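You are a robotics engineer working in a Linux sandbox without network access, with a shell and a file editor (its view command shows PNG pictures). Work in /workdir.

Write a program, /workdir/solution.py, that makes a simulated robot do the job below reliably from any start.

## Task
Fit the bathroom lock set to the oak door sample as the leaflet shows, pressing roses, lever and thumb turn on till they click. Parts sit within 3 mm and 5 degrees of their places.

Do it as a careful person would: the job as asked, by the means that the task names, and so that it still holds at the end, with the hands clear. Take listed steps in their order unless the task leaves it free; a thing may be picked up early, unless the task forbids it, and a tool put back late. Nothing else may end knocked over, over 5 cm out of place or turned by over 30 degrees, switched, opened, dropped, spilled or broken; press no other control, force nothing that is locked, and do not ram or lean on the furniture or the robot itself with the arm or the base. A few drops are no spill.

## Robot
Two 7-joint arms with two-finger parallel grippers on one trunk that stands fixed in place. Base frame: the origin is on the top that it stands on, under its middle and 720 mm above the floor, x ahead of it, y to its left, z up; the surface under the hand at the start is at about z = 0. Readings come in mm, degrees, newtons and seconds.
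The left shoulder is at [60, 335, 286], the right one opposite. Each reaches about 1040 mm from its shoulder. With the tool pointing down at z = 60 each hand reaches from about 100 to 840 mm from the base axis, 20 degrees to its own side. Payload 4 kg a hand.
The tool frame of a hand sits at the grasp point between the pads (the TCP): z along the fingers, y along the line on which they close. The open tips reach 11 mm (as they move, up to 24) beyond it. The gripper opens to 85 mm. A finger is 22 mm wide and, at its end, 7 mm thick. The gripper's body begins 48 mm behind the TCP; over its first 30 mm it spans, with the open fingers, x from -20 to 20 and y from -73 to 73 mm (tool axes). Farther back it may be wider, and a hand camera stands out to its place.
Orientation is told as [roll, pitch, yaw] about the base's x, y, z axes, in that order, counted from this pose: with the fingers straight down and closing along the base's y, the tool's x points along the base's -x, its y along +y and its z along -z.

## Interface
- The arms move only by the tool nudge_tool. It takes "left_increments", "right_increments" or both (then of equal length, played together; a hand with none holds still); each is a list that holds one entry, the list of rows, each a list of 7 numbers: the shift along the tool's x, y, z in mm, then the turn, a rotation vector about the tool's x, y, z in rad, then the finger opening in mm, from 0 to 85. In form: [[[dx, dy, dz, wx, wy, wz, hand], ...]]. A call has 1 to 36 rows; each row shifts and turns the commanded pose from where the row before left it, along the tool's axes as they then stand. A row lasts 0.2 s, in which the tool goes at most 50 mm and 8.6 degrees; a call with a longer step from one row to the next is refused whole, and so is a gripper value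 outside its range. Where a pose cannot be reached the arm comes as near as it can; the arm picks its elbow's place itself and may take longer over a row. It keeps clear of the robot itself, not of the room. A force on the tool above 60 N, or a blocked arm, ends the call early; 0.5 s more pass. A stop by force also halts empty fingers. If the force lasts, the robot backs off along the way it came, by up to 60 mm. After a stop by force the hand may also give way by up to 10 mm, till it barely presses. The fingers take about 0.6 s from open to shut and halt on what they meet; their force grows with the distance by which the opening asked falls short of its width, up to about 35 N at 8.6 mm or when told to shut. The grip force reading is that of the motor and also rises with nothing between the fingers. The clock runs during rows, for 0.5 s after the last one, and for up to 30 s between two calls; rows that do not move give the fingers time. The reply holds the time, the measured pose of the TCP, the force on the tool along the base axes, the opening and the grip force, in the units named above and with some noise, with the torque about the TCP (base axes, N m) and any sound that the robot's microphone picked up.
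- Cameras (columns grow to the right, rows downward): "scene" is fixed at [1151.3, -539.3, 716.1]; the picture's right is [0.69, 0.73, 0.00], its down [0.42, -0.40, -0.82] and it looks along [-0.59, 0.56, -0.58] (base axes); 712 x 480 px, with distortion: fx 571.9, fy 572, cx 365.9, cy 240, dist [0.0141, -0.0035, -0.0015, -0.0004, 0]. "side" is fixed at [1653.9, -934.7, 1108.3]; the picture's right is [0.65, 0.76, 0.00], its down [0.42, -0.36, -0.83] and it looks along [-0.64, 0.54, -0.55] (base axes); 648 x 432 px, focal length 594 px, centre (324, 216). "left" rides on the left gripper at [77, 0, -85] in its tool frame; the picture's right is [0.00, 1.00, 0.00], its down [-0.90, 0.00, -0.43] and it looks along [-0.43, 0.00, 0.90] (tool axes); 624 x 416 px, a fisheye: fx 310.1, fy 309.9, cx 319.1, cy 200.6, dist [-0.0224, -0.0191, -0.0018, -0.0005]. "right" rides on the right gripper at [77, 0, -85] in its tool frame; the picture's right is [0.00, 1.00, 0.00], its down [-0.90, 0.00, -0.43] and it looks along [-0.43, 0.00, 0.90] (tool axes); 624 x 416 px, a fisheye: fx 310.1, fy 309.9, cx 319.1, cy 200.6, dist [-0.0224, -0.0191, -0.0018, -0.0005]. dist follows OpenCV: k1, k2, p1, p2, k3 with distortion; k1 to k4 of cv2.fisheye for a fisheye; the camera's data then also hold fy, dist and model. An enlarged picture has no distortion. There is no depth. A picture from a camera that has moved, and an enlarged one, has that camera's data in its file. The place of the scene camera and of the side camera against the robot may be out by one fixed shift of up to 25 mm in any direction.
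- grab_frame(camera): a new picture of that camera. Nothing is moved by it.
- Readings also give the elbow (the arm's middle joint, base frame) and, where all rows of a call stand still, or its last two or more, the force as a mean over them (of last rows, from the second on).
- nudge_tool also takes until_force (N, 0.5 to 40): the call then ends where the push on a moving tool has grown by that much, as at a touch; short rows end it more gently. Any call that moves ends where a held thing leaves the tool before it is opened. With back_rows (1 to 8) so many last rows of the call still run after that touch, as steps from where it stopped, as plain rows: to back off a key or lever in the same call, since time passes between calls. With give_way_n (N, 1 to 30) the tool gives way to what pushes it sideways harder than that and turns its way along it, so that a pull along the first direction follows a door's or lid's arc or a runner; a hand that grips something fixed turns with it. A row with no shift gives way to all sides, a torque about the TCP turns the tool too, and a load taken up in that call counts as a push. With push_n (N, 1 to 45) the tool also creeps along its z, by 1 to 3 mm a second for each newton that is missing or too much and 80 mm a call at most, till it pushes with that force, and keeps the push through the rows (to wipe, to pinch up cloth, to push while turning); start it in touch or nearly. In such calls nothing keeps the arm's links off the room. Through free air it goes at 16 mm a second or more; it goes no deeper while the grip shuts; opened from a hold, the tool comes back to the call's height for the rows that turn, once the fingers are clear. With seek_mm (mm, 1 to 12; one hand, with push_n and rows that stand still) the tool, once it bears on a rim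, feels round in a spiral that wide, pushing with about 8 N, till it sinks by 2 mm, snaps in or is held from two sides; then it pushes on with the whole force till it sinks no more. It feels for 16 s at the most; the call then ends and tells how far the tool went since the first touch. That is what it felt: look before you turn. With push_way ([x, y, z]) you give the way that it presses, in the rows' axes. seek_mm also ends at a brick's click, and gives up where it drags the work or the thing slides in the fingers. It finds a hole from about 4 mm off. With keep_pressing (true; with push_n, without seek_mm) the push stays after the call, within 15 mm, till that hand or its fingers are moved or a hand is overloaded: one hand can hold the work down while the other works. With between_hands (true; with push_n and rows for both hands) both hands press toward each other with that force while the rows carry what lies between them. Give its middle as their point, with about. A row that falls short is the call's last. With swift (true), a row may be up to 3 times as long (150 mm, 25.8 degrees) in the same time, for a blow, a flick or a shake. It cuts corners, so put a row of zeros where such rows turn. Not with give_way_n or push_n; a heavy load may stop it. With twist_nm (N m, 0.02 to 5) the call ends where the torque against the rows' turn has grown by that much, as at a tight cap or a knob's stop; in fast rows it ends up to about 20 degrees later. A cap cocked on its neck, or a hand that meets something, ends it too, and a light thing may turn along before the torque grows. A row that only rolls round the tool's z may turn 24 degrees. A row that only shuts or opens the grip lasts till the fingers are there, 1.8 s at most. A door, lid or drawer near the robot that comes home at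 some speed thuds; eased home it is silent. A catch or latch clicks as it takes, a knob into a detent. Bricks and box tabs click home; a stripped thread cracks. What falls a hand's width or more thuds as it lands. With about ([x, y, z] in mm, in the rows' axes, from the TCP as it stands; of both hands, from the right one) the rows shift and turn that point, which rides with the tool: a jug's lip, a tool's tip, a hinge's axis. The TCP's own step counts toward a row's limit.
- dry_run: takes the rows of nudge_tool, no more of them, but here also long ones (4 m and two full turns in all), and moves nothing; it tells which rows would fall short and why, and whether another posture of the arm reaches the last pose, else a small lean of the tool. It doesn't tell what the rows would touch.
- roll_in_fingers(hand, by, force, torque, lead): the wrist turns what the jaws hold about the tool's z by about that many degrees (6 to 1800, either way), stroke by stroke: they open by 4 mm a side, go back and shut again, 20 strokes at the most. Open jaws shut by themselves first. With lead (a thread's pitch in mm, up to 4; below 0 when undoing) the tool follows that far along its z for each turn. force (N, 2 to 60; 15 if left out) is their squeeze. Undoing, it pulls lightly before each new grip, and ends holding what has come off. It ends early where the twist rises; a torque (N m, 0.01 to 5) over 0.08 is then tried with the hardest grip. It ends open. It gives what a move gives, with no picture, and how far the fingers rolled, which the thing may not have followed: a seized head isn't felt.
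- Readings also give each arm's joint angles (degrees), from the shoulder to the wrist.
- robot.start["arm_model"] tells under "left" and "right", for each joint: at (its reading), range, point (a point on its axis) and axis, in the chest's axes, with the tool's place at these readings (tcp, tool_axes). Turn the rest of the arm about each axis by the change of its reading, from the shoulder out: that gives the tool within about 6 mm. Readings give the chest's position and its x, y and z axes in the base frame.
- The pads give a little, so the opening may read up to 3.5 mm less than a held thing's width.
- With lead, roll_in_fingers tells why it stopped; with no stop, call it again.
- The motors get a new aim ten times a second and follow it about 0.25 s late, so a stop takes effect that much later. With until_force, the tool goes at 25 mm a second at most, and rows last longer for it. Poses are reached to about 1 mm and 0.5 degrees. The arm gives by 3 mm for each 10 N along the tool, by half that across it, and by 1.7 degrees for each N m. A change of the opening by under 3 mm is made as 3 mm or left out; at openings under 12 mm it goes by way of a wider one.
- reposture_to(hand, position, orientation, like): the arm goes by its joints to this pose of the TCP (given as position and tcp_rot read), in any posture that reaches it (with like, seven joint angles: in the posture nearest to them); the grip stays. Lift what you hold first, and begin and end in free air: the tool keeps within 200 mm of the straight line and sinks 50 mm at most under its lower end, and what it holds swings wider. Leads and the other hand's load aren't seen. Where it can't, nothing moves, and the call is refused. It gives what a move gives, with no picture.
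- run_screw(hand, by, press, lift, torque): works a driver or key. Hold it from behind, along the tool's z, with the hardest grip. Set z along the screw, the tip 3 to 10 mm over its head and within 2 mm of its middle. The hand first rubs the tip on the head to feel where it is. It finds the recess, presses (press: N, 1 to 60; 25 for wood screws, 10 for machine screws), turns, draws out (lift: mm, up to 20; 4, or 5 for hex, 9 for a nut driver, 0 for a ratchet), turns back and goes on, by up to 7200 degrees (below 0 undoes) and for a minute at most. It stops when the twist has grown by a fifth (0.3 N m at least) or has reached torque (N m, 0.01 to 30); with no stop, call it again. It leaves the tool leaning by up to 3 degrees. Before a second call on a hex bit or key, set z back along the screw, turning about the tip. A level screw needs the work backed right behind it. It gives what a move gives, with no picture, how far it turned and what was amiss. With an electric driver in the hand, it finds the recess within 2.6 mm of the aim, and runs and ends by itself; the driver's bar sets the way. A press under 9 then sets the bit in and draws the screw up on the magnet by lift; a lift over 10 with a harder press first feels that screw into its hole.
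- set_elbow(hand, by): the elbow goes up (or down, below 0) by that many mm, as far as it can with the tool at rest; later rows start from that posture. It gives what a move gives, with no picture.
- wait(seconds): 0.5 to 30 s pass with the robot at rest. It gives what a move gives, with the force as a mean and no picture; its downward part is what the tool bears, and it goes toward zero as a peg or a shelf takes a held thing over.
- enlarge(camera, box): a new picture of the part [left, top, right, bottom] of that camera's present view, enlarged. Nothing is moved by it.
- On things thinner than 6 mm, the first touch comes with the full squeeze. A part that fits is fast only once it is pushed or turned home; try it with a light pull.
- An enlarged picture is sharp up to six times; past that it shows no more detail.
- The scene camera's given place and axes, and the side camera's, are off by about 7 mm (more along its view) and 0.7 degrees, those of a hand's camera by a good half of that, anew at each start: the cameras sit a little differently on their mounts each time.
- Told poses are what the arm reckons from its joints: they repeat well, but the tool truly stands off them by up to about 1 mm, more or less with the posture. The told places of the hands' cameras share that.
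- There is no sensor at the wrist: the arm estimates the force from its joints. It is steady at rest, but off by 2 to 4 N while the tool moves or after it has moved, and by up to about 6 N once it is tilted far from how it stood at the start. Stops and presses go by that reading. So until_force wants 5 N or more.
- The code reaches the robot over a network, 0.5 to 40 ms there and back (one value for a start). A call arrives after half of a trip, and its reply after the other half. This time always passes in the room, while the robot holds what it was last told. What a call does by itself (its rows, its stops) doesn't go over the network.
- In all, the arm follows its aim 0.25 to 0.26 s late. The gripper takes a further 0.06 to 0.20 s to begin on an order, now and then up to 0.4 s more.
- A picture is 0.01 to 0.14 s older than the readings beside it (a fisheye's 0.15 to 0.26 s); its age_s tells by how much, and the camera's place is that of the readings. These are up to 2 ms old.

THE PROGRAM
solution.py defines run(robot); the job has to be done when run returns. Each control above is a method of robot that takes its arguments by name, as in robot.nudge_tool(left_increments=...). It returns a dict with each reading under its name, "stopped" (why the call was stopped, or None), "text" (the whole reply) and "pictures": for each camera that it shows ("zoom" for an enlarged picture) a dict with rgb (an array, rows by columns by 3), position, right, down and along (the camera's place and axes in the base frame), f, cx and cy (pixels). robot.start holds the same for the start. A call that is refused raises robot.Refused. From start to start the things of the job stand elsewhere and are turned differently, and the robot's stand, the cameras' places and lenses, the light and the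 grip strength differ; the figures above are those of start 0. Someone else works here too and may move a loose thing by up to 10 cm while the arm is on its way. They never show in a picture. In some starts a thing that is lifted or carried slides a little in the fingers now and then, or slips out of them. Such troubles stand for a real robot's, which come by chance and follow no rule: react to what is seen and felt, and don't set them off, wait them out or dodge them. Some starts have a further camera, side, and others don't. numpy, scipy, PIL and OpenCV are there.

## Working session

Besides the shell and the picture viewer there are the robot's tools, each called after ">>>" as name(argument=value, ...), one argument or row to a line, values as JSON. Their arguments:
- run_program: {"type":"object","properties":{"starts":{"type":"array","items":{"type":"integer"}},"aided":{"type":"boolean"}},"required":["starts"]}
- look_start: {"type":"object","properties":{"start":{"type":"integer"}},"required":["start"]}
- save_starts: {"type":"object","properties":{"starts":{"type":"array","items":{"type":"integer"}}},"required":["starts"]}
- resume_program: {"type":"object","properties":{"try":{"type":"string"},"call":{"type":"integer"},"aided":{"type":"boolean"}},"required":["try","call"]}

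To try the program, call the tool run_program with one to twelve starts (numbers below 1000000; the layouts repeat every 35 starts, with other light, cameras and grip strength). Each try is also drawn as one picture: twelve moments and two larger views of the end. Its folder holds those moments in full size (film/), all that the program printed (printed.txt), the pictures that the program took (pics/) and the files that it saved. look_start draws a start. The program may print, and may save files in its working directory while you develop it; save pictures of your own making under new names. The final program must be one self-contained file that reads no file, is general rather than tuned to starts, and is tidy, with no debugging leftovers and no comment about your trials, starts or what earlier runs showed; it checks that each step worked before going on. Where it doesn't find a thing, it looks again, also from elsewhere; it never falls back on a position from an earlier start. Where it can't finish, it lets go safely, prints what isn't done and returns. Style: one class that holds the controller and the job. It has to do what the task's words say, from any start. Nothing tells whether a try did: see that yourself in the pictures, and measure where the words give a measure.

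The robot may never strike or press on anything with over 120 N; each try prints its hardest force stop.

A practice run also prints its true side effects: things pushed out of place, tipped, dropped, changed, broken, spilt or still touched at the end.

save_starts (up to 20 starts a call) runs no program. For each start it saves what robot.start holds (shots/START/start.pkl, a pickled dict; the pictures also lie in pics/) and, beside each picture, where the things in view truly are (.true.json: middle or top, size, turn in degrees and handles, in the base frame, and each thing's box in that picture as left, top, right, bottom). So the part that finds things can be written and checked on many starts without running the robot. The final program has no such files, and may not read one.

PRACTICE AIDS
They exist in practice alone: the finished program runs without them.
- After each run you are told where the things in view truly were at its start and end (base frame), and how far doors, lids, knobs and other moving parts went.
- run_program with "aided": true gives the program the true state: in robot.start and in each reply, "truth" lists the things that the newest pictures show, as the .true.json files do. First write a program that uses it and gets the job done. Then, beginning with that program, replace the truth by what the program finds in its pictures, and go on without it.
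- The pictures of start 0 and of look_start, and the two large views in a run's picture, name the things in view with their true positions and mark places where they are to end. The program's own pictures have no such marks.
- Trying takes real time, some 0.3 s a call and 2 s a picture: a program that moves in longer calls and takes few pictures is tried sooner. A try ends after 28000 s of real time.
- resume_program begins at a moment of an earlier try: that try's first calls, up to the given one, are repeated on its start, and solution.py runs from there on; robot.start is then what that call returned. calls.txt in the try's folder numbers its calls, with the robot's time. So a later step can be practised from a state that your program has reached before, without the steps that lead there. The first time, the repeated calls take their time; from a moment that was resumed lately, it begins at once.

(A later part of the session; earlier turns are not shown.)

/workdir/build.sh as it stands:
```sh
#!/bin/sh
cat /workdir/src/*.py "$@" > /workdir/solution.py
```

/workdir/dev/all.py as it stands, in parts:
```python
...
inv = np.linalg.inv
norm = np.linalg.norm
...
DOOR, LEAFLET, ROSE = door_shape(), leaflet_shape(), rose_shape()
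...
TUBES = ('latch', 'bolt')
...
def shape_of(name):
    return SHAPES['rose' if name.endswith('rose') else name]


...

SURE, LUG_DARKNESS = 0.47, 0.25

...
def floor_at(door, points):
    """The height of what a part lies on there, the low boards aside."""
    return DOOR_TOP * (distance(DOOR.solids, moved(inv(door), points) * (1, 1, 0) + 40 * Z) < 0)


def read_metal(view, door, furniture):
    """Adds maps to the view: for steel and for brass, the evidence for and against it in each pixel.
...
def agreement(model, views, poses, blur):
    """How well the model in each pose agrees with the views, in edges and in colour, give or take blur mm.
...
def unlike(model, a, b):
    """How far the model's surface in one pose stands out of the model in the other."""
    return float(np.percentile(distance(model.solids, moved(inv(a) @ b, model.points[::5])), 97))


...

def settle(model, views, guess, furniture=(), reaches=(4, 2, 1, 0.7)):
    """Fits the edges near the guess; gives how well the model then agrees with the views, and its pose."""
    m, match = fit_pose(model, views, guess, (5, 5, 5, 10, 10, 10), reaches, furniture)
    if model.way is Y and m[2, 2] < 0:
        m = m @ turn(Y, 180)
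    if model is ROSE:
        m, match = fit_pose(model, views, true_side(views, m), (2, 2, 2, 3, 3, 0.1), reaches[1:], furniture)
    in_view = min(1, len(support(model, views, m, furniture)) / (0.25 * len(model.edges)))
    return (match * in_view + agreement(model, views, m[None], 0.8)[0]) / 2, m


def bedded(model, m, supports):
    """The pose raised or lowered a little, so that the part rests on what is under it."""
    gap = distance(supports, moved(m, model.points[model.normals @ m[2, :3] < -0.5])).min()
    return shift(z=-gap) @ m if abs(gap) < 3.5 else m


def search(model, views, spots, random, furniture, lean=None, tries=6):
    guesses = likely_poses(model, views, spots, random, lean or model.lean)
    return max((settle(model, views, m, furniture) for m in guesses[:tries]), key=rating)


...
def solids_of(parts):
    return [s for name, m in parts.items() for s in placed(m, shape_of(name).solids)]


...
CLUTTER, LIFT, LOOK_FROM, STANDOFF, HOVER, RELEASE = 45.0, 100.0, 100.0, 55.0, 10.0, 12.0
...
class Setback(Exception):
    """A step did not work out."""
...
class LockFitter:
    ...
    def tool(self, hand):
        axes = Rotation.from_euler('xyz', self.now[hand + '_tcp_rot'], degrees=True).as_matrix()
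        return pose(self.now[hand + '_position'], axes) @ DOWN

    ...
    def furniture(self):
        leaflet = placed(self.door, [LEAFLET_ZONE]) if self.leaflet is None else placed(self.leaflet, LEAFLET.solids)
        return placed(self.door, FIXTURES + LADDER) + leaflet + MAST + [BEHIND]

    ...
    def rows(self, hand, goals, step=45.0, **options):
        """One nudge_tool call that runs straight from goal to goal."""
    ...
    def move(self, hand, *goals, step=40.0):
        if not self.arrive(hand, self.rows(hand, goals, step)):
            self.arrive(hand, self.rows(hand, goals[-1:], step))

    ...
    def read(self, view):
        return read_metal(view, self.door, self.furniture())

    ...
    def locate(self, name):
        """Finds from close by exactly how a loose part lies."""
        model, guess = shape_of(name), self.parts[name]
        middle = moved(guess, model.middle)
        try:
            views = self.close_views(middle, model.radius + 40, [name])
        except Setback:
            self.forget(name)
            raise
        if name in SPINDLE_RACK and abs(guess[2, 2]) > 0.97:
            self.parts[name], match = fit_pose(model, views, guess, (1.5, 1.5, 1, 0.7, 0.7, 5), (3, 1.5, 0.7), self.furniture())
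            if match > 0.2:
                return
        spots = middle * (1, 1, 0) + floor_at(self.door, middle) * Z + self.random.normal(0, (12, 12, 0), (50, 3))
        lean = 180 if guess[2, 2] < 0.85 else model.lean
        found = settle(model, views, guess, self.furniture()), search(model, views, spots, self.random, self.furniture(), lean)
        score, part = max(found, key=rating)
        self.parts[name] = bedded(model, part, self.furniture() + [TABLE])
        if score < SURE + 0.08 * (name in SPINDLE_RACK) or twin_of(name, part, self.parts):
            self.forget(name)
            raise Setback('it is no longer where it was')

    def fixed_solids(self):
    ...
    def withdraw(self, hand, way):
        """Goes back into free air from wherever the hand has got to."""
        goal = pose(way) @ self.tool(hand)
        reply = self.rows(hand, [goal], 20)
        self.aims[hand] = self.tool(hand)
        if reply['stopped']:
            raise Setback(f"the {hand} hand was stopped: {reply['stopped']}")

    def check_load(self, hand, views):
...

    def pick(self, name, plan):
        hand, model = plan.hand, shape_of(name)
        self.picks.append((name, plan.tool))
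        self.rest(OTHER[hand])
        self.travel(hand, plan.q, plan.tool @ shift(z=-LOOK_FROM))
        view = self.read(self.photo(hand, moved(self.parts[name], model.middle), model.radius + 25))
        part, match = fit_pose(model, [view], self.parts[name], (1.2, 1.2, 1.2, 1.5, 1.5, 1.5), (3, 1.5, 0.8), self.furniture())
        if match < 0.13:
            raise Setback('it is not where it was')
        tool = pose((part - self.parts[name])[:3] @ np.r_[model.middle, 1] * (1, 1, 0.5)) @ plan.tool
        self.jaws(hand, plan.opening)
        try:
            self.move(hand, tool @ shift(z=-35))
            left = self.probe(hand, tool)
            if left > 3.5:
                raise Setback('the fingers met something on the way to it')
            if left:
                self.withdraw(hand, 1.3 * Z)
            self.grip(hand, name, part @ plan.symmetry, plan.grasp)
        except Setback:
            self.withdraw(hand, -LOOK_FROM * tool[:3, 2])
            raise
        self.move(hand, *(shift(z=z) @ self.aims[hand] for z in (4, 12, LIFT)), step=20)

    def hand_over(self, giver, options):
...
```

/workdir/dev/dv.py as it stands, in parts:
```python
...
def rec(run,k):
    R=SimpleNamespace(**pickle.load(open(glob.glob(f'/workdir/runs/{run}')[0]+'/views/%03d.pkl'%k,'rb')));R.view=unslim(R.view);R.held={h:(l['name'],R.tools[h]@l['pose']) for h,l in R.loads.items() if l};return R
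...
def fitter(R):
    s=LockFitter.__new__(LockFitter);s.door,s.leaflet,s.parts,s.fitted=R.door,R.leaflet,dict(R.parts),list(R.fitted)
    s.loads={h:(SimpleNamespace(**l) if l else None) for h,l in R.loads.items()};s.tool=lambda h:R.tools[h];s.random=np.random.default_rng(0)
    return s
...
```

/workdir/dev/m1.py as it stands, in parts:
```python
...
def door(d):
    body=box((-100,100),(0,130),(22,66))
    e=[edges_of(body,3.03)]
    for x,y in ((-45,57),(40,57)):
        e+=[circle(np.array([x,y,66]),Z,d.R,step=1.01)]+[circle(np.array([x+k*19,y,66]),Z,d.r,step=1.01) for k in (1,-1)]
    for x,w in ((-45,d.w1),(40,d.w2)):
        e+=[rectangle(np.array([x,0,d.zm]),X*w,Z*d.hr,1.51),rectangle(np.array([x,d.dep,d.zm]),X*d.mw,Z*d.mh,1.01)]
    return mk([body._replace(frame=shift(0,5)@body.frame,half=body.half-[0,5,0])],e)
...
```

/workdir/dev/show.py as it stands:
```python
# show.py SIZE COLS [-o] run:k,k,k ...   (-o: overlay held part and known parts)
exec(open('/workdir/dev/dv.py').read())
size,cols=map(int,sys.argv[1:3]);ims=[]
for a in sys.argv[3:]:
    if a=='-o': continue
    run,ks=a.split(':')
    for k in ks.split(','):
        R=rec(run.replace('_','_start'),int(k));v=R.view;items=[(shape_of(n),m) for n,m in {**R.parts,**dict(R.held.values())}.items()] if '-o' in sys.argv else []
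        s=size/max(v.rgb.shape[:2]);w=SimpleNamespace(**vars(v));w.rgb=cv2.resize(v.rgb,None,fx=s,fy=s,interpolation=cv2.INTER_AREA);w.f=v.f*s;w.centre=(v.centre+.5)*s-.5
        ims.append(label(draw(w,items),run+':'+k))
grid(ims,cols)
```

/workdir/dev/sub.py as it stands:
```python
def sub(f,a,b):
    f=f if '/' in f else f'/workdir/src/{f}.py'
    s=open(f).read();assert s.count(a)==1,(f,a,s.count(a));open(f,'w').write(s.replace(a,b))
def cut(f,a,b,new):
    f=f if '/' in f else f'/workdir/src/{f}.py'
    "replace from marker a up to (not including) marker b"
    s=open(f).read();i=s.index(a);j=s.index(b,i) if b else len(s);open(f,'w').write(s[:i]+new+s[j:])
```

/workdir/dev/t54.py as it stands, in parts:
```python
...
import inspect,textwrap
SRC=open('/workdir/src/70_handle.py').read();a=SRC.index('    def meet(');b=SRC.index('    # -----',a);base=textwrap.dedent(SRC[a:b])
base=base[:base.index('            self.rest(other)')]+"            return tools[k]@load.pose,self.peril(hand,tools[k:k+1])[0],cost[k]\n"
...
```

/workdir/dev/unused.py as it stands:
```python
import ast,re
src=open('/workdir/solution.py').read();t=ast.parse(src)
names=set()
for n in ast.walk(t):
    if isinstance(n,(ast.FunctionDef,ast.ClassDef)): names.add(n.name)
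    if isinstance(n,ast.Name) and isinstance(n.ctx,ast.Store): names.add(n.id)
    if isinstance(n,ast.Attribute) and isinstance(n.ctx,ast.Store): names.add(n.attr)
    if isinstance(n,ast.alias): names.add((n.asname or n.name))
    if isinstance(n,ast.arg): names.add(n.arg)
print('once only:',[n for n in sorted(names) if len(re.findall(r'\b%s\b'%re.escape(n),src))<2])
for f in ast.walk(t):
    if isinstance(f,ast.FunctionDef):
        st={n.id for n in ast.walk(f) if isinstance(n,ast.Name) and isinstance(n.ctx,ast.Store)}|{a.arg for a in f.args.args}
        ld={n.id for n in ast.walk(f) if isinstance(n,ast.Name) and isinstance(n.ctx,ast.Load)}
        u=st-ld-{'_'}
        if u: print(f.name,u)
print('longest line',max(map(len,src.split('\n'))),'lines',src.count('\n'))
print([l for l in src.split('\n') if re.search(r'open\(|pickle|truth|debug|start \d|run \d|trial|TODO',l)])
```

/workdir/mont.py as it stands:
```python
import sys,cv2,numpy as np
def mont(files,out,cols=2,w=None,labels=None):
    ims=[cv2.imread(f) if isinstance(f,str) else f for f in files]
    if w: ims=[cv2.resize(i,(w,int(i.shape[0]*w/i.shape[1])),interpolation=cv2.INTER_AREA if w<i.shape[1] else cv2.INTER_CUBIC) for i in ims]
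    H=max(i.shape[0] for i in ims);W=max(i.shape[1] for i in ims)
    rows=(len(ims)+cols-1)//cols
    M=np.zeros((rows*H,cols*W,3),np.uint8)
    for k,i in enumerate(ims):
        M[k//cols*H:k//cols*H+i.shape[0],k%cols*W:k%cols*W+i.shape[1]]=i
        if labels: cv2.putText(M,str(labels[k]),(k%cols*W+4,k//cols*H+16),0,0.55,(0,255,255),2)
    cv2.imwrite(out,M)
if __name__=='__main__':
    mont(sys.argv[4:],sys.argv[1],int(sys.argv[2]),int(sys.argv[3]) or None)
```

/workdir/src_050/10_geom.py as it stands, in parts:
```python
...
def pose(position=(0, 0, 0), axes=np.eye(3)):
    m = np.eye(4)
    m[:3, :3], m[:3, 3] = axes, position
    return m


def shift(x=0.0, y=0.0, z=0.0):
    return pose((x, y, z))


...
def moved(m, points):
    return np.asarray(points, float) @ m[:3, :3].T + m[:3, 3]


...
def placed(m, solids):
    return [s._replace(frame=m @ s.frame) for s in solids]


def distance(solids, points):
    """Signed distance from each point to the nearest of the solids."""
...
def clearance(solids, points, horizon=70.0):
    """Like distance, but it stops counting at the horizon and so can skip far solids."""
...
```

View /workdir/v/a.png

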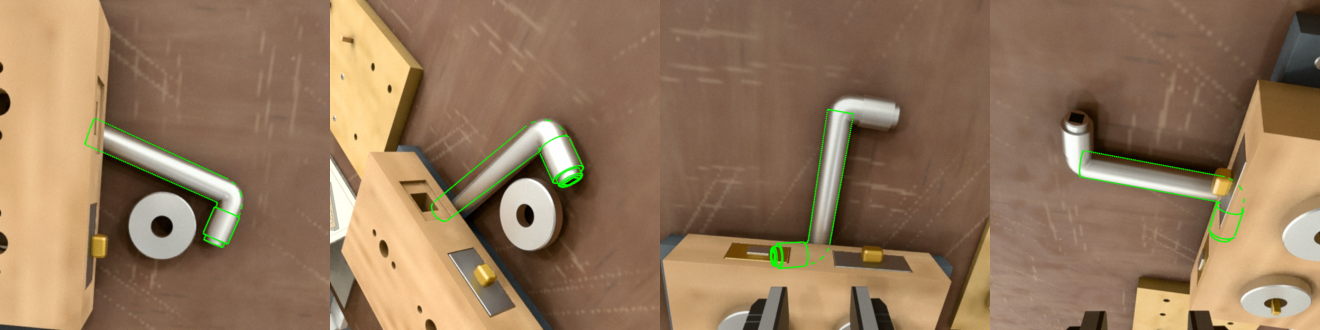

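```bash
cd /workdir; cat runs/0{37,38,43,48,50}_start*/log.txt | grep ' locate ' | grep -o 'locate [a-z ]* v[0-9-]* sc[0-9.]*' | sed 's/ v[0-9-]* sc/:/; s/locate //; s/first \|second //' | python3 -c "
import sys,collections,numpy as np
d=collections.defaultdict(list)
for l in sys.stdin:
    a,b=l.strip().split(':');d[a].append(float(b))
for a,v in d.items():
    v=np.array([x for x in v if x>0]);print(a,len(v),np.percentile(v,[0,5,25,50,75,100]).round(2) if len(v) else '')
"; grep -v 'feel\|slide_in\|REFUSED' runs/050_start110/log.txt | cut -c1-170 | grep -A40 'fit_part second' | head -60; du -sh runs; df -h /workdir | tail -1; nproc
```

```text
latch 59 [0.54 0.62 0.71 0.74 0.77 0.91]
bolt 67 [0.72 0.77 0.82 0.87 0.92 0.98]
thick spindle 3 [0.7  0.71 0.74 0.78 0.8  0.81]
thin spindle 5 [0.71 0.72 0.76 0.77 0.81 0.82]
rose 123 [0.68 0.8  0.87 0.91 0.94 1.05]
lever 73 [0.55 0.57 0.67 0.72 0.75 0.89]
thumb turn 70 [0.57 0.59 0.73 0.77 0.81 0.91]
 927 c422 fit_part second rose v65-77 
 940 c429  !! locate lever it is no longer where it was
 973 c451  survey  v80-86 lever[-68. -92.  10.] thumb t[118. 155.  11.] ERR ? ?
 992 c457  locate lever v87-88 sc0.67  
 992 c457  plan_pick lever  right cost 1.9 lean 5 w19 open 37 fits False
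1012 c466   grip right lever  gap 18.9
1014 c467     > LOST nudge_tool thud the lever has slipped out of the fingers
1014 c467  !! pick lever the lever has slipped out of the fingers
1014 c468    > reposture_to  | stopped (right hand): the held thing left the tool
1028 c476  !! locate lever it is no longer where it was
1058 c498  survey  v92-98 lever[-41. -30.  10.] thumb t[118. 155.  11.] ERR ? ?
1074 c504  locate lever v99-100 sc0.64  
1074 c504  plan_pick lever  right cost 3.6 lean 0 w21 open 39 fits False
1095 c512   grip right lever  gap 20.8
1097 c513  pick lever v101-101 m0.43
1114 c520   !! check_load right it does not show in the fingers
1114 c520  !! hand_over right it does not show in the fingers
1132 c528   !! check_load right it does not show in the fingers
1132 c528  !! hand_over right it does not show in the fingers
1150 c536   !! check_load right it does not show in the fingers
1150 c536  !! hand_over right it does not show in the fingers
1170 c543  put_down right  
1184 c551  locate lever v108-109 sc0.56  
1184 c551  plan_pick lever  left cost 0.8 lean 6 w19 open 37 fits False
1198 c558   grip left lever  gap 18.9
1201 c559  pick lever v110-110 m0.21
1213 c567   check_load left  sup 99/315 30/215 change [-0.8  0.1  4.3 -5.4 -0.3 -0.3] gap 18.9 
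1225 c571   grip right lever  gap 19.1
1227 c573  hand_over left v111-112 
1246 c581    check_load right  sup 74/225 121/276 change [ 0.5  0.3 -0.5 -0.  -0.2 -0. ] gap 19.1 
1255 c586    check_load right  sup 75/244 122/265 change [ 0.1 -0.3  0.1  0.   0.1 -0.1] gap 19.1 
1261 c587   align right lever v113-116 
1261 c587   spindle_top thick spindle  [-0.6 -0.2 80. ]
1284 c593    seek right   went [ 0.   1.1 -4. ] F [-5.7 -7.4  7.3]
1287 c595      > nudge_tool snap |  7 (right hand): the force on the tool changed by as much as was asked
1289 c597  insert right v113-116 
1289 c597 fit_part lever v78-116 
1303 c605  locate thumb turn v117-118 sc0.77  
1303 c605  plan_pick thumb turn  left cost 5.7 lean 22 w36 open 54 fits False
1318 c612   grip left thumb turn  gap 35.9
1320 c613  pick thumb turn v119-119 m0.35
8.8G	runs
/dev/vda        252G   11G   71G  13% /
2
```

```bash
cd /workdir; export OMP_NUM_THREADS=1 OPENBLAS_NUM_THREADS=1; python3 dev/show.py 300 4 -o 050_110:99,100,101,102,103,108,109,110
```

```text
(no output)
```

View /workdir/v/a.png

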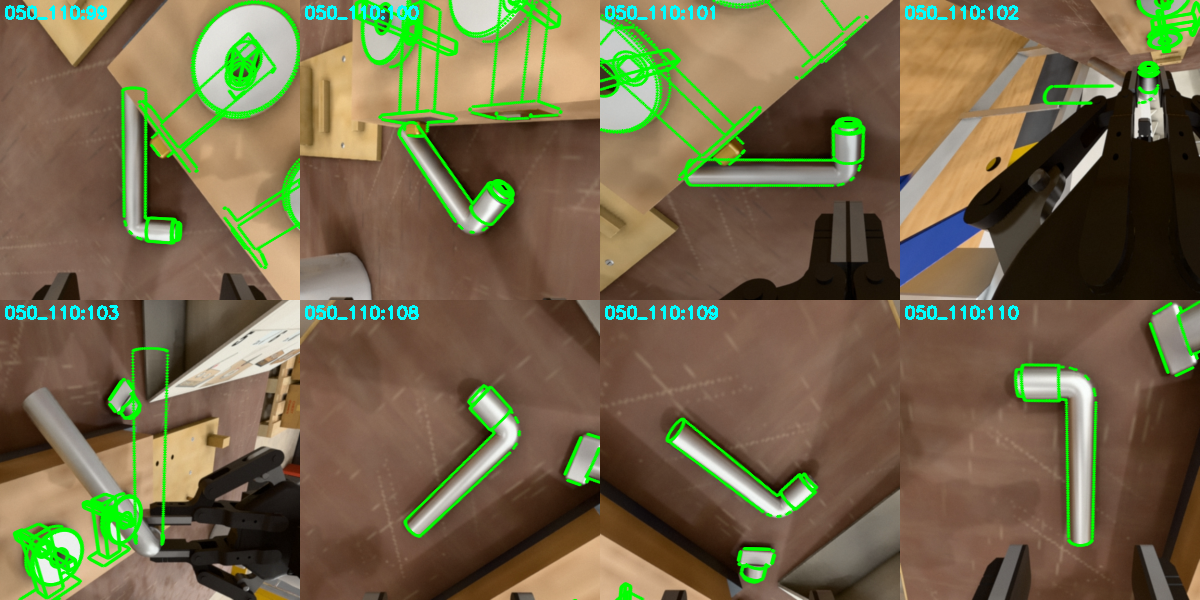

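```bash
cd /workdir; export OMP_NUM_THREADS=1 OPENBLAS_NUM_THREADS=1; grep -n 'def clearance' -A14 src/10_geom.py; grep -n 'def thinned' -A4 src/*.py; cat > /tmp/e.py <<'E'
exec(open('/workdir/dev/sub.py').read())
sub('40_parts','SURE, LUG_DARKNESS = 0.47, 0.25','SURE, CLEAR, LUG_DARKNESS = 0.47, 0.66, 0.25')
sub('40_parts','''    return (match * in_view + agreement(model, views, m[None], 0.8)[0]) / 2, m
''','''    buried = (distance(furniture, moved(m, model.points)) < -4).mean()
    return (match * in_view + agreement(model, views, m[None], 0.8)[0] - buried) / 2, m
''')
sub('40_parts','def settle(model, views, guess, furniture=(), reaches','def settle(model, views, guess, furniture, reaches')
sub('65_parts','''        spots = middle * (1, 1, 0) + floor_at(self.door, middle) * Z + self.random.normal(0, (12, 12, 0), (50, 3))
        lean = 180 if guess[2, 2] < 0.85 else model.lean
        found = settle(model, views, guess, self.furniture()), search(model, views, spots, self.random, self.furniture(), lean)
        score, part = max(found, key=rating)
''','''        lean = 180 if guess[2, 2] < 0.85 else model.lean
        score, part = settle(model, views, guess, self.furniture())
        for _ in range(4):
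            spots = middle * (1, 1, 0) + floor_at(self.door, middle) * Z + self.random.normal(0, (12, 12, 0), (50, 3))
            score, part = max((score, part), search(model, views, spots, self.random, self.furniture(), lean), key=rating)
            if score > CLEAR:
                break
''')
sub('70_handle','''        """Goes back into free air from wherever the hand has got to."""
        goal = pose(way) @ self.tool(hand)
        reply = self.rows(hand, [goal], 20)
        self.aims[hand] = self.tool(hand)
        if reply['stopped']:
            raise Setback(f"the {hand} hand was stopped: {reply['stopped']}")
''','''        """Goes back into free air from wherever the hand has got to. An empty hand may stop once
        on the way, where it parts from a thing that it has touched."""
        goal = pose(way) @ self.tool(hand)
        for _ in range(2):
            stopped = self.rows(hand, [goal], 20)['stopped']
            self.aims[hand] = self.tool(hand)
            if 'the held thing left' not in str(stopped):
                break
        if stopped:
            raise Setback(f'the {hand} hand was stopped: {stopped}')
''')
sub('70_handle','''    def pick(self, name, plan):
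''','''    def way_out(self, name, part):
        """The shift that takes a part out from under the mortised edge, so that it can be lifted."""
        overhang = placed(self.door, DOOR.solids) + solids_of({n: self.parts[n] for n in TUBES if n in self.fitted})
        rising = moved(part, shape_of(name).points) + np.arange(10, 80, 7)[:, None, None] * Z
        ways = np.arange(0, 36, 7)[:, None] * -self.door[:3, 1]
        return next((way for way in ways if clearance(overhang, rising + 0.7 * way, 10).min() > 0), ways[0])

    def pick(self, name, plan):
''')
sub('70_handle','''        self.move(hand, *(shift(z=z) @ self.aims[hand] for z in (4, 12, LIFT)), step=20)
''','''        out = self.way_out(name, part)
        self.move(hand, *(pose(way) @ self.aims[hand] for way in (4 * Z, out + 4 * Z, out + 12 * Z, out + LIFT * Z)), step=20)
''')
E
python3 /tmp/e.py; grep -n 'way_out\|settle(' src/*.py; grep -n 'def between' -A10 src/*.py
```

```text
125:def clearance(solids, points, horizon=70.0):
126-    """Like distance, but it stops counting at the horizon and so can skip far solids."""
127-    flat = np.reshape(points, (-1, 3))
128-    low, high = flat.min(0) - horizon, flat.max(0) + horizon
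129-    near = [s for s in solids
130-            if (np.abs(s.frame[:3, 3] - (low + high) / 2) < np.abs(s.frame[:3, :3]) @ s.half + (high - low) / 2).all()]
131-    return np.minimum(distance(near, points), horizon)
132-
133-
134-def balls(solids, size):
135-    """Rows of centre and radius, of balls that cover the solids."""
136-    found = []
137-    for s in solids:
138-        counts = np.ceil(2 * s.half / size).astype(int)
139-        counts[:2] = 1 if s.round else counts[:2]
src/10_geom.py:78:def thinned(points, count):
src/10_geom.py-79-    return points[::len(points) // count + 1]
src/10_geom.py-80-
src/10_geom.py-81-
src/10_geom.py-82-def apart(a, b):
src/40_parts.py:199:def settle(model, views, guess, furniture, reaches=(4, 2, 1, 0.7)):
src/40_parts.py:219:    return max((settle(model, views, m, furniture) for m in guesses[:tries]), key=rating)
src/45_grasps.py:158:            way_out = np.array([grip @ shift(z=-back) for back in (12, 30)])
src/45_grasps.py:160:                       hand_gap(way_out, spread_for(width, 7), placed(tool, fingers(g.width) + PALM)).min())
src/65_parts.py:117:        score, part = settle(model, views, guess, self.furniture())
src/70_handle.py:194:    def way_out(self, name, part):
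src/70_handle.py:223:        out = self.way_out(name, part)
src/25_kin.py:92:def between(a, b, step=45.0, degrees=8.0):
src/25_kin.py-93-    """Poses on the straight way from a (left out) to b."""
src/25_kin.py-94-    spin = untwist(inv(a) @ b)[3:]
src/25_kin.py-95-    way = b[:3, 3] - a[:3, 3]
src/25_kin.py-96-    count = int(max(1, np.ceil(norm(way) / step), np.ceil(norm(spin) / degrees)))
src/25_kin.py-97-    return [pose(way * k / count) @ a @ twist(np.r_[0, 0, 0, spin * k / count]) for k in range(1, count + 1)]
src/25_kin.py-98-
src/25_kin.py-99-
src/25_kin.py-100-def follow(chain, q, start, goal):
src/25_kin.py-101-    """The postures in which straight moves from the start poses leave the arm, and which can be made."""
src/25_kin.py-102-    count = len(between(start[0], goal[0], 30))
```

```bash
cd /workdir; export OMP_NUM_THREADS=1 OPENBLAS_NUM_THREADS=1; cat > /tmp/e.py <<'E'
exec(open('/workdir/dev/sub.py').read())
sub('70_handle','''(pose(way) @ self.aims[hand] for way in (4 * Z, out + 4 * Z, out + 12 * Z, out + LIFT * Z))''','''(pose(out + z * Z) @ self.aims[hand] for z in (4, 12, LIFT))''')
sub('70_handle','def way_out(self','def way_clear(self')
sub('70_handle','self.way_out(name','self.way_clear(name')
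E
python3 /tmp/e.py
cat > dev/t61.py <<'E'
# re-run locate on logged views, compare with the logged result; also list where way_clear acts
exec(open('/workdir/dev/dv.py').read())
import re
jobs=[]
for f in sorted(glob.glob('/workdir/runs/0[45][038]_start*/log.txt')):
    for l in open(f):
        if (m:=re.search(r' locate ([a-z ]+) v(\d+)-(\d+) sc([\d.]+)',l)) and float(m[4])>0: jobs.append((f.split('/')[-2],m[1],int(m[2]),int(m[3]),float(m[4])))
part=int(sys.argv[1]);n=0
for run,name,a,b,sc in jobs[part::2]:
    try: Rs=[rec(run,k) for k in (b-1,b)];old=rec(run,b+1).parts.get(name)
    except Exception as e: continue
    if old is None: continue
    s=fitter(Rs[0]);furn=s.furniture();model=shape_of(name)
    out=s.way_clear(name,old)
    if norm(out): print(run,name,a,'OUT',norm(out).round(),moved(inv(s.door)@old,model.middle).round(),flush=True)
    if sc>0.72 and n%6: n+=1;continue
    n+=1
    views=[read_metal(R.view,s.door,furn) for R in Rs];s.close_views=lambda *a:views;t=time.process_time()
    try: s.locate(name)
    except Setback as e: print(run,name,a,'LOST',sc,flush=True);continue
    new=s.parts[name];d=unlike(model,old,new)
    if d>1.5 or sc<0.66: print(run,name,a,'old %.2f/%.2f new %.2f differs %.1f cpu %.0f'%(sc,settle(model,views,old,furn,(0.7,0.7))[0],settle(model,views,new,furn,(0.7,0.7))[0],d,time.process_time()-t),flush=True)
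print('done',n)
E
(timeout 560 python3 dev/t61.py 0 > /tmp/a0.txt 2>&1 & timeout 560 python3 dev/t61.py 1 > /tmp/a1.txt 2>&1; wait); cat /tmp/a0.txt /tmp/a1.txt | cut -c1-150 | head -70
```

```text
040_start47 thumb turn 74 old 0.71/-0.16 new 0.65 differs 33.2 cpu 2
040_start47 thumb turn 86 old 0.66/-0.17 new 0.55 differs 34.1 cpu 3
040_start47 thumb turn 120 old 0.54/-0.17 new 0.53 differs 33.7 cpu 5
040_start47 thumb turn 144 old 0.63/-0.17 new 0.63 differs 32.5 cpu 5
040_start47 thumb turn 157 old 0.58/0.58 new 0.58 differs 0.0 cpu 5
043_start57 latch 20 old 0.63/0.63 new 0.63 differs 0.0 cpu 5
043_start57 first rose 48 old 0.83/0.83 new 0.83 differs 5.6 cpu 2
043_start64 bolt 24 OUT 21.0 [-47. -40.  10.]
043_start64 second rose 78 old 0.68/0.67 new 0.68 differs 4.6 cpu 2
043_start69 second rose 187 LOST 0.81
043_start75 lever 17 OUT 7.0 [-36. -16.  13.]
043_start75 lever 17 old 0.60/0.60 new 0.61 differs 0.2 cpu 6
048_start93 latch 29 old 0.63/0.63 new 0.63 differs 0.0 cpu 5
050_start102 latch 21 old 0.57/0.57 new 0.57 differs 0.1 cpu 5
050_start110 lever 108 old 0.56/0.56 new 0.60 differs 1.4 cpu 5
050_start93 latch 18 old 0.62/0.62 new 0.62 differs 0.3 cpu 5
050_start93 second rose 82 old 1.01/1.01 new 1.01 differs 4.9 cpu 2
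050_start95 latch 19 old 0.63/0.62 new 0.62 differs 0.0 cpu 5
050_start98 lever 28 OUT 21.0 [ -3. -46.  17.]
050_start98 lever 28 old 0.59/0.54 new 0.60 differs 7.0 cpu 2
done 112
040_start47 thumb turn 76 old 0.50/-0.20 new 0.62 differs 33.7 cpu 5
040_start47 thumb turn 110 old 0.66/-0.16 new 0.67 differs 34.0 cpu 2
040_start47 thumb turn 134 old 0.68/-0.16 new 0.67 differs 33.0 cpu 2
040_start47 thumb turn 154 OUT 35.0 [-23.  -5.  12.]
040_start47 thumb turn 154 old 0.60/0.60 new 0.60 differs 0.0 cpu 5
043_start57 latch 17 old 0.54/0.54 new 0.54 differs 0.0 cpu 6
043_start57 second rose 57 old 0.85/0.83 new 0.83 differs 7.5 cpu 2
043_start57 lever 69 old 0.64/0.63 new 0.66 differs 1.7 cpu 5
043_start62 first rose 57 old 0.83/0.82 new 0.70 differs 3.5 cpu 2
043_start63 lever 91 OUT 21.0 [ -0. -45.  13.]
043_start64 lever 117 old 0.62/0.62 new 0.62 differs 0.2 cpu 6
043_start64 lever 130 old 0.61/0.62 new 0.64 differs 1.5 cpu 6
043_start67 second rose 54 old 0.95/0.94 new 0.95 differs 7.5 cpu 2
043_start75 lever 19 OUT 7.0 [-36. -16.  13.]
043_start75 lever 19 old 0.61/0.61 new 0.61 differs 0.1 cpu 6
050_start102 latch 24 old 0.63/0.63 new 0.63 differs 0.0 cpu 5
050_start110 lever 22 old 0.55/-0.02 new 0.55 differs 145.8 cpu 5
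050_start110 lever 99 OUT 7.0 [-41. -31.  10.]
050_start110 lever 99 old 0.64/0.64 new 0.64 differs 0.3 cpu 5
050_start98 lever 25 OUT 21.0 [ -0. -46.  20.]
050_start98 lever 25 old 0.55/0.53 new 0.68 differs 13.8 cpu 2
050_start98 lever 31 OUT 21.0 [ -7. -45.  16.]
050_start98 lever 31 old 0.60/0.57 new 0.55 differs 4.5 cpu 2
050_start98 lever 73 old 0.57/0.47 new 0.50 differs 29.6 cpu 3
050_start99 bolt 25 OUT 21.0 [-48. -40.  11.]
done 110
```

```bash
cd /workdir; export OMP_NUM_THREADS=1 OPENBLAS_NUM_THREADS=1; cat > /tmp/e.py <<'E'
exec(open('/workdir/dev/sub.py').read())
sub('40_parts','''    gap = distance(supports, moved(m, model.points[model.normals @ m[2, :3] < -0.5])).min()
''','''    underside = moved(m, model.points[model.normals @ m[2, :3] < -0.5])
    gaps = distance(supports, underside)
    gap = gaps[distance(supports, underside + Z) > gaps + 0.5].min(initial=np.inf)
''')
E
python3 /tmp/e.py; grep -n 'bedded' src/*.py
sed -i "s#^part=int#if len(sys.argv)>2: jobs=[j for j in jobs if any(a in j[0] for a in sys.argv[2:])]\npart=int#" dev/t61.py
(timeout 560 python3 dev/t61.py 0 start98 start62 start110 start64 start63 start99 > /tmp/a0.txt 2>&1 & timeout 560 python3 dev/t61.py 1 start98 start62 start110 start64 start63 start99 > /tmp/a1.txt 2>&1; wait); cat /tmp/a0.txt /tmp/a1.txt | cut -c1-150 | head -40; grep -v 'feel\|slide_in\|REFUSED' runs/050_start110/log.txt | cut -c1-170 | sed -n 5,32p
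```

```text
src/40_parts.py:211:def bedded(model, m, supports):
src/65_parts.py:123:        self.parts[name] = bedded(model, part, self.furniture() + [TABLE])
043_start63 second rose 82 old 0.86/0.71 new 0.86 differs 3.5 cpu 2
043_start64 bolt 24 OUT 21.0 [-47. -40.  10.]
043_start64 second rose 78 old 0.68/0.67 new 0.68 differs 4.6 cpu 2
050_start110 lever 108 old 0.56/0.56 new 0.60 differs 1.4 cpu 5
050_start98 lever 28 OUT 21.0 [ -3. -46.  17.]
050_start98 lever 28 old 0.59/0.54 new 0.68 differs 9.6 cpu 2
done 30
043_start63 lever 91 OUT 21.0 [ -0. -45.  13.]
043_start63 lever 91 old 0.75/0.54 new 0.74 differs 2.0 cpu 2
043_start64 lever 117 old 0.62/0.62 new 0.62 differs 0.2 cpu 5
043_start64 lever 130 old 0.61/0.62 new 0.64 differs 1.5 cpu 5
050_start110 lever 22 old 0.55/-0.02 new 0.55 differs 145.8 cpu 5
050_start110 lever 99 OUT 7.0 [-41. -31.  10.]
050_start110 lever 99 old 0.64/0.64 new 0.64 differs 0.3 cpu 6
050_start98 lever 25 OUT 21.0 [ -0. -46.  20.]
050_start98 lever 25 old 0.55/0.53 new 0.69 differs 16.1 cpu 2
050_start98 lever 31 OUT 21.0 [ -7. -45.  16.]
050_start98 lever 31 old 0.60/0.57 new 0.70 differs 6.7 cpu 2
050_start98 lever 73 old 0.57/0.47 new 0.68 differs 29.0 cpu 3
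050_start99 bolt 25 OUT 21.0 [-48. -40.  11.]
done 29
 176 c77 get_bearings  v0-21 door [249.4 120.    0.6] -89.9 scene True leaflet True
 192 c83   locate lever v22-23 sc0.55  
 192 c83   plan_pick lever  None
 236 c95   drag lever  
 236 c95  clear_away lever v22-23 
 250 c103  locate latch v24-25 sc0.68  
 250 c103  plan_pick latch  right cost 0.9 lean 4 w20 open 38 fits True
 270 c112   grip right latch  gap 19.9
 272 c113  pick latch v26-26 m0.53
 290 c121    check_load right  sup 151/399 149/358 change [ 0.  -0.4 -0.5 -0.   4.6 -0. ] gap 19.9 
 300 c127    check_load right  sup 167/411 149/334 change [-0.   0.2  0.5  0.1 -1.7 -0.1] gap 19.9 
 306 c128   align right latch v27-30 
 328 c132    seek right   went [-2.2  1.3  8.3] F [ -6.2  -2.3 -11.8]
 347 c135    seek right   went [3.1 0.5 6.2] F [-7.2 -0.1  1.5]
 351 c139  !! insert right it stops 36 mm short
 362 c147    check_load right  sup 180/399 146/355 change [ 0.4 -0.1 -2.1 -0.1  9.1  0. ] gap 19.9 
 372 c152    check_load right  sup 190/418 142/333 change [-0.2  0.3 -0.2 -0.1  0.   0.1] gap 19.9 
 378 c153   align right latch v31-34 
 383 c156  insert right v31-34 
 402 c165  push latch  left -0.0
 402 c165 fit_part latch v22-34 
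 414 c173  locate bolt v35-36 sc0.85  
 414 c173  plan_pick bolt  left cost 0.5 lean 9 w20 open 38 fits True
 427 c180   grip left bolt  gap 19.9
 429 c181  pick bolt v37-37 m0.53
 453 c189    check_load left  sup 190/373 159/316 change [-0.3  0.3 -0.3  0.  -0.  -0.1] gap 19.9 
 462 c194    check_load left  sup 83/374 140/263 change [-0.2 -0.1  0.1  0.  -0.1 -0.1] gap 19.9 
 468 c195   align left bolt v38-41 
```

```bash
cd /workdir; export OMP_NUM_THREADS=1 OPENBLAS_NUM_THREADS=1
python3 dev/unused.py; timeout 500 python3 dev/sim.py 0 5 2>&1 | tail -8 | cut -c1-200; ./build.sh dev/debug.py; wc -l solution.py
```

```text
once only: ['__init__']
longest line 142 lines 2423
[]
The lock set is fitted.
0 T=588 cpu=35 | latch: l c1.1/0.0 lean3 0s <0.6> w0.9 push[16,0s] | bolt: l c0.5/0.0 lean4 0s <1.3> w0.9 push[16,0s] | thick s: r c0.5/0.0 lean1 0s <1.5> w0.8 push[16,1s] push[9,0s] | thin sp: r c0.5
The lock set is fitted.
5 T=1078 cpu=54 | lever: r c7.4/0.0 lean30 4s <2.9> <2.9> put_down[11,0s] clear_away[45,5s] | latch: r c1.0/0.0 lean4 0s <2.9> <2.3> w0.9 push[14,0s] | bolt: l c1.0/0.0 lean9 0s <2.1> <0.8> w0.8 push[
2533 solution.py
```

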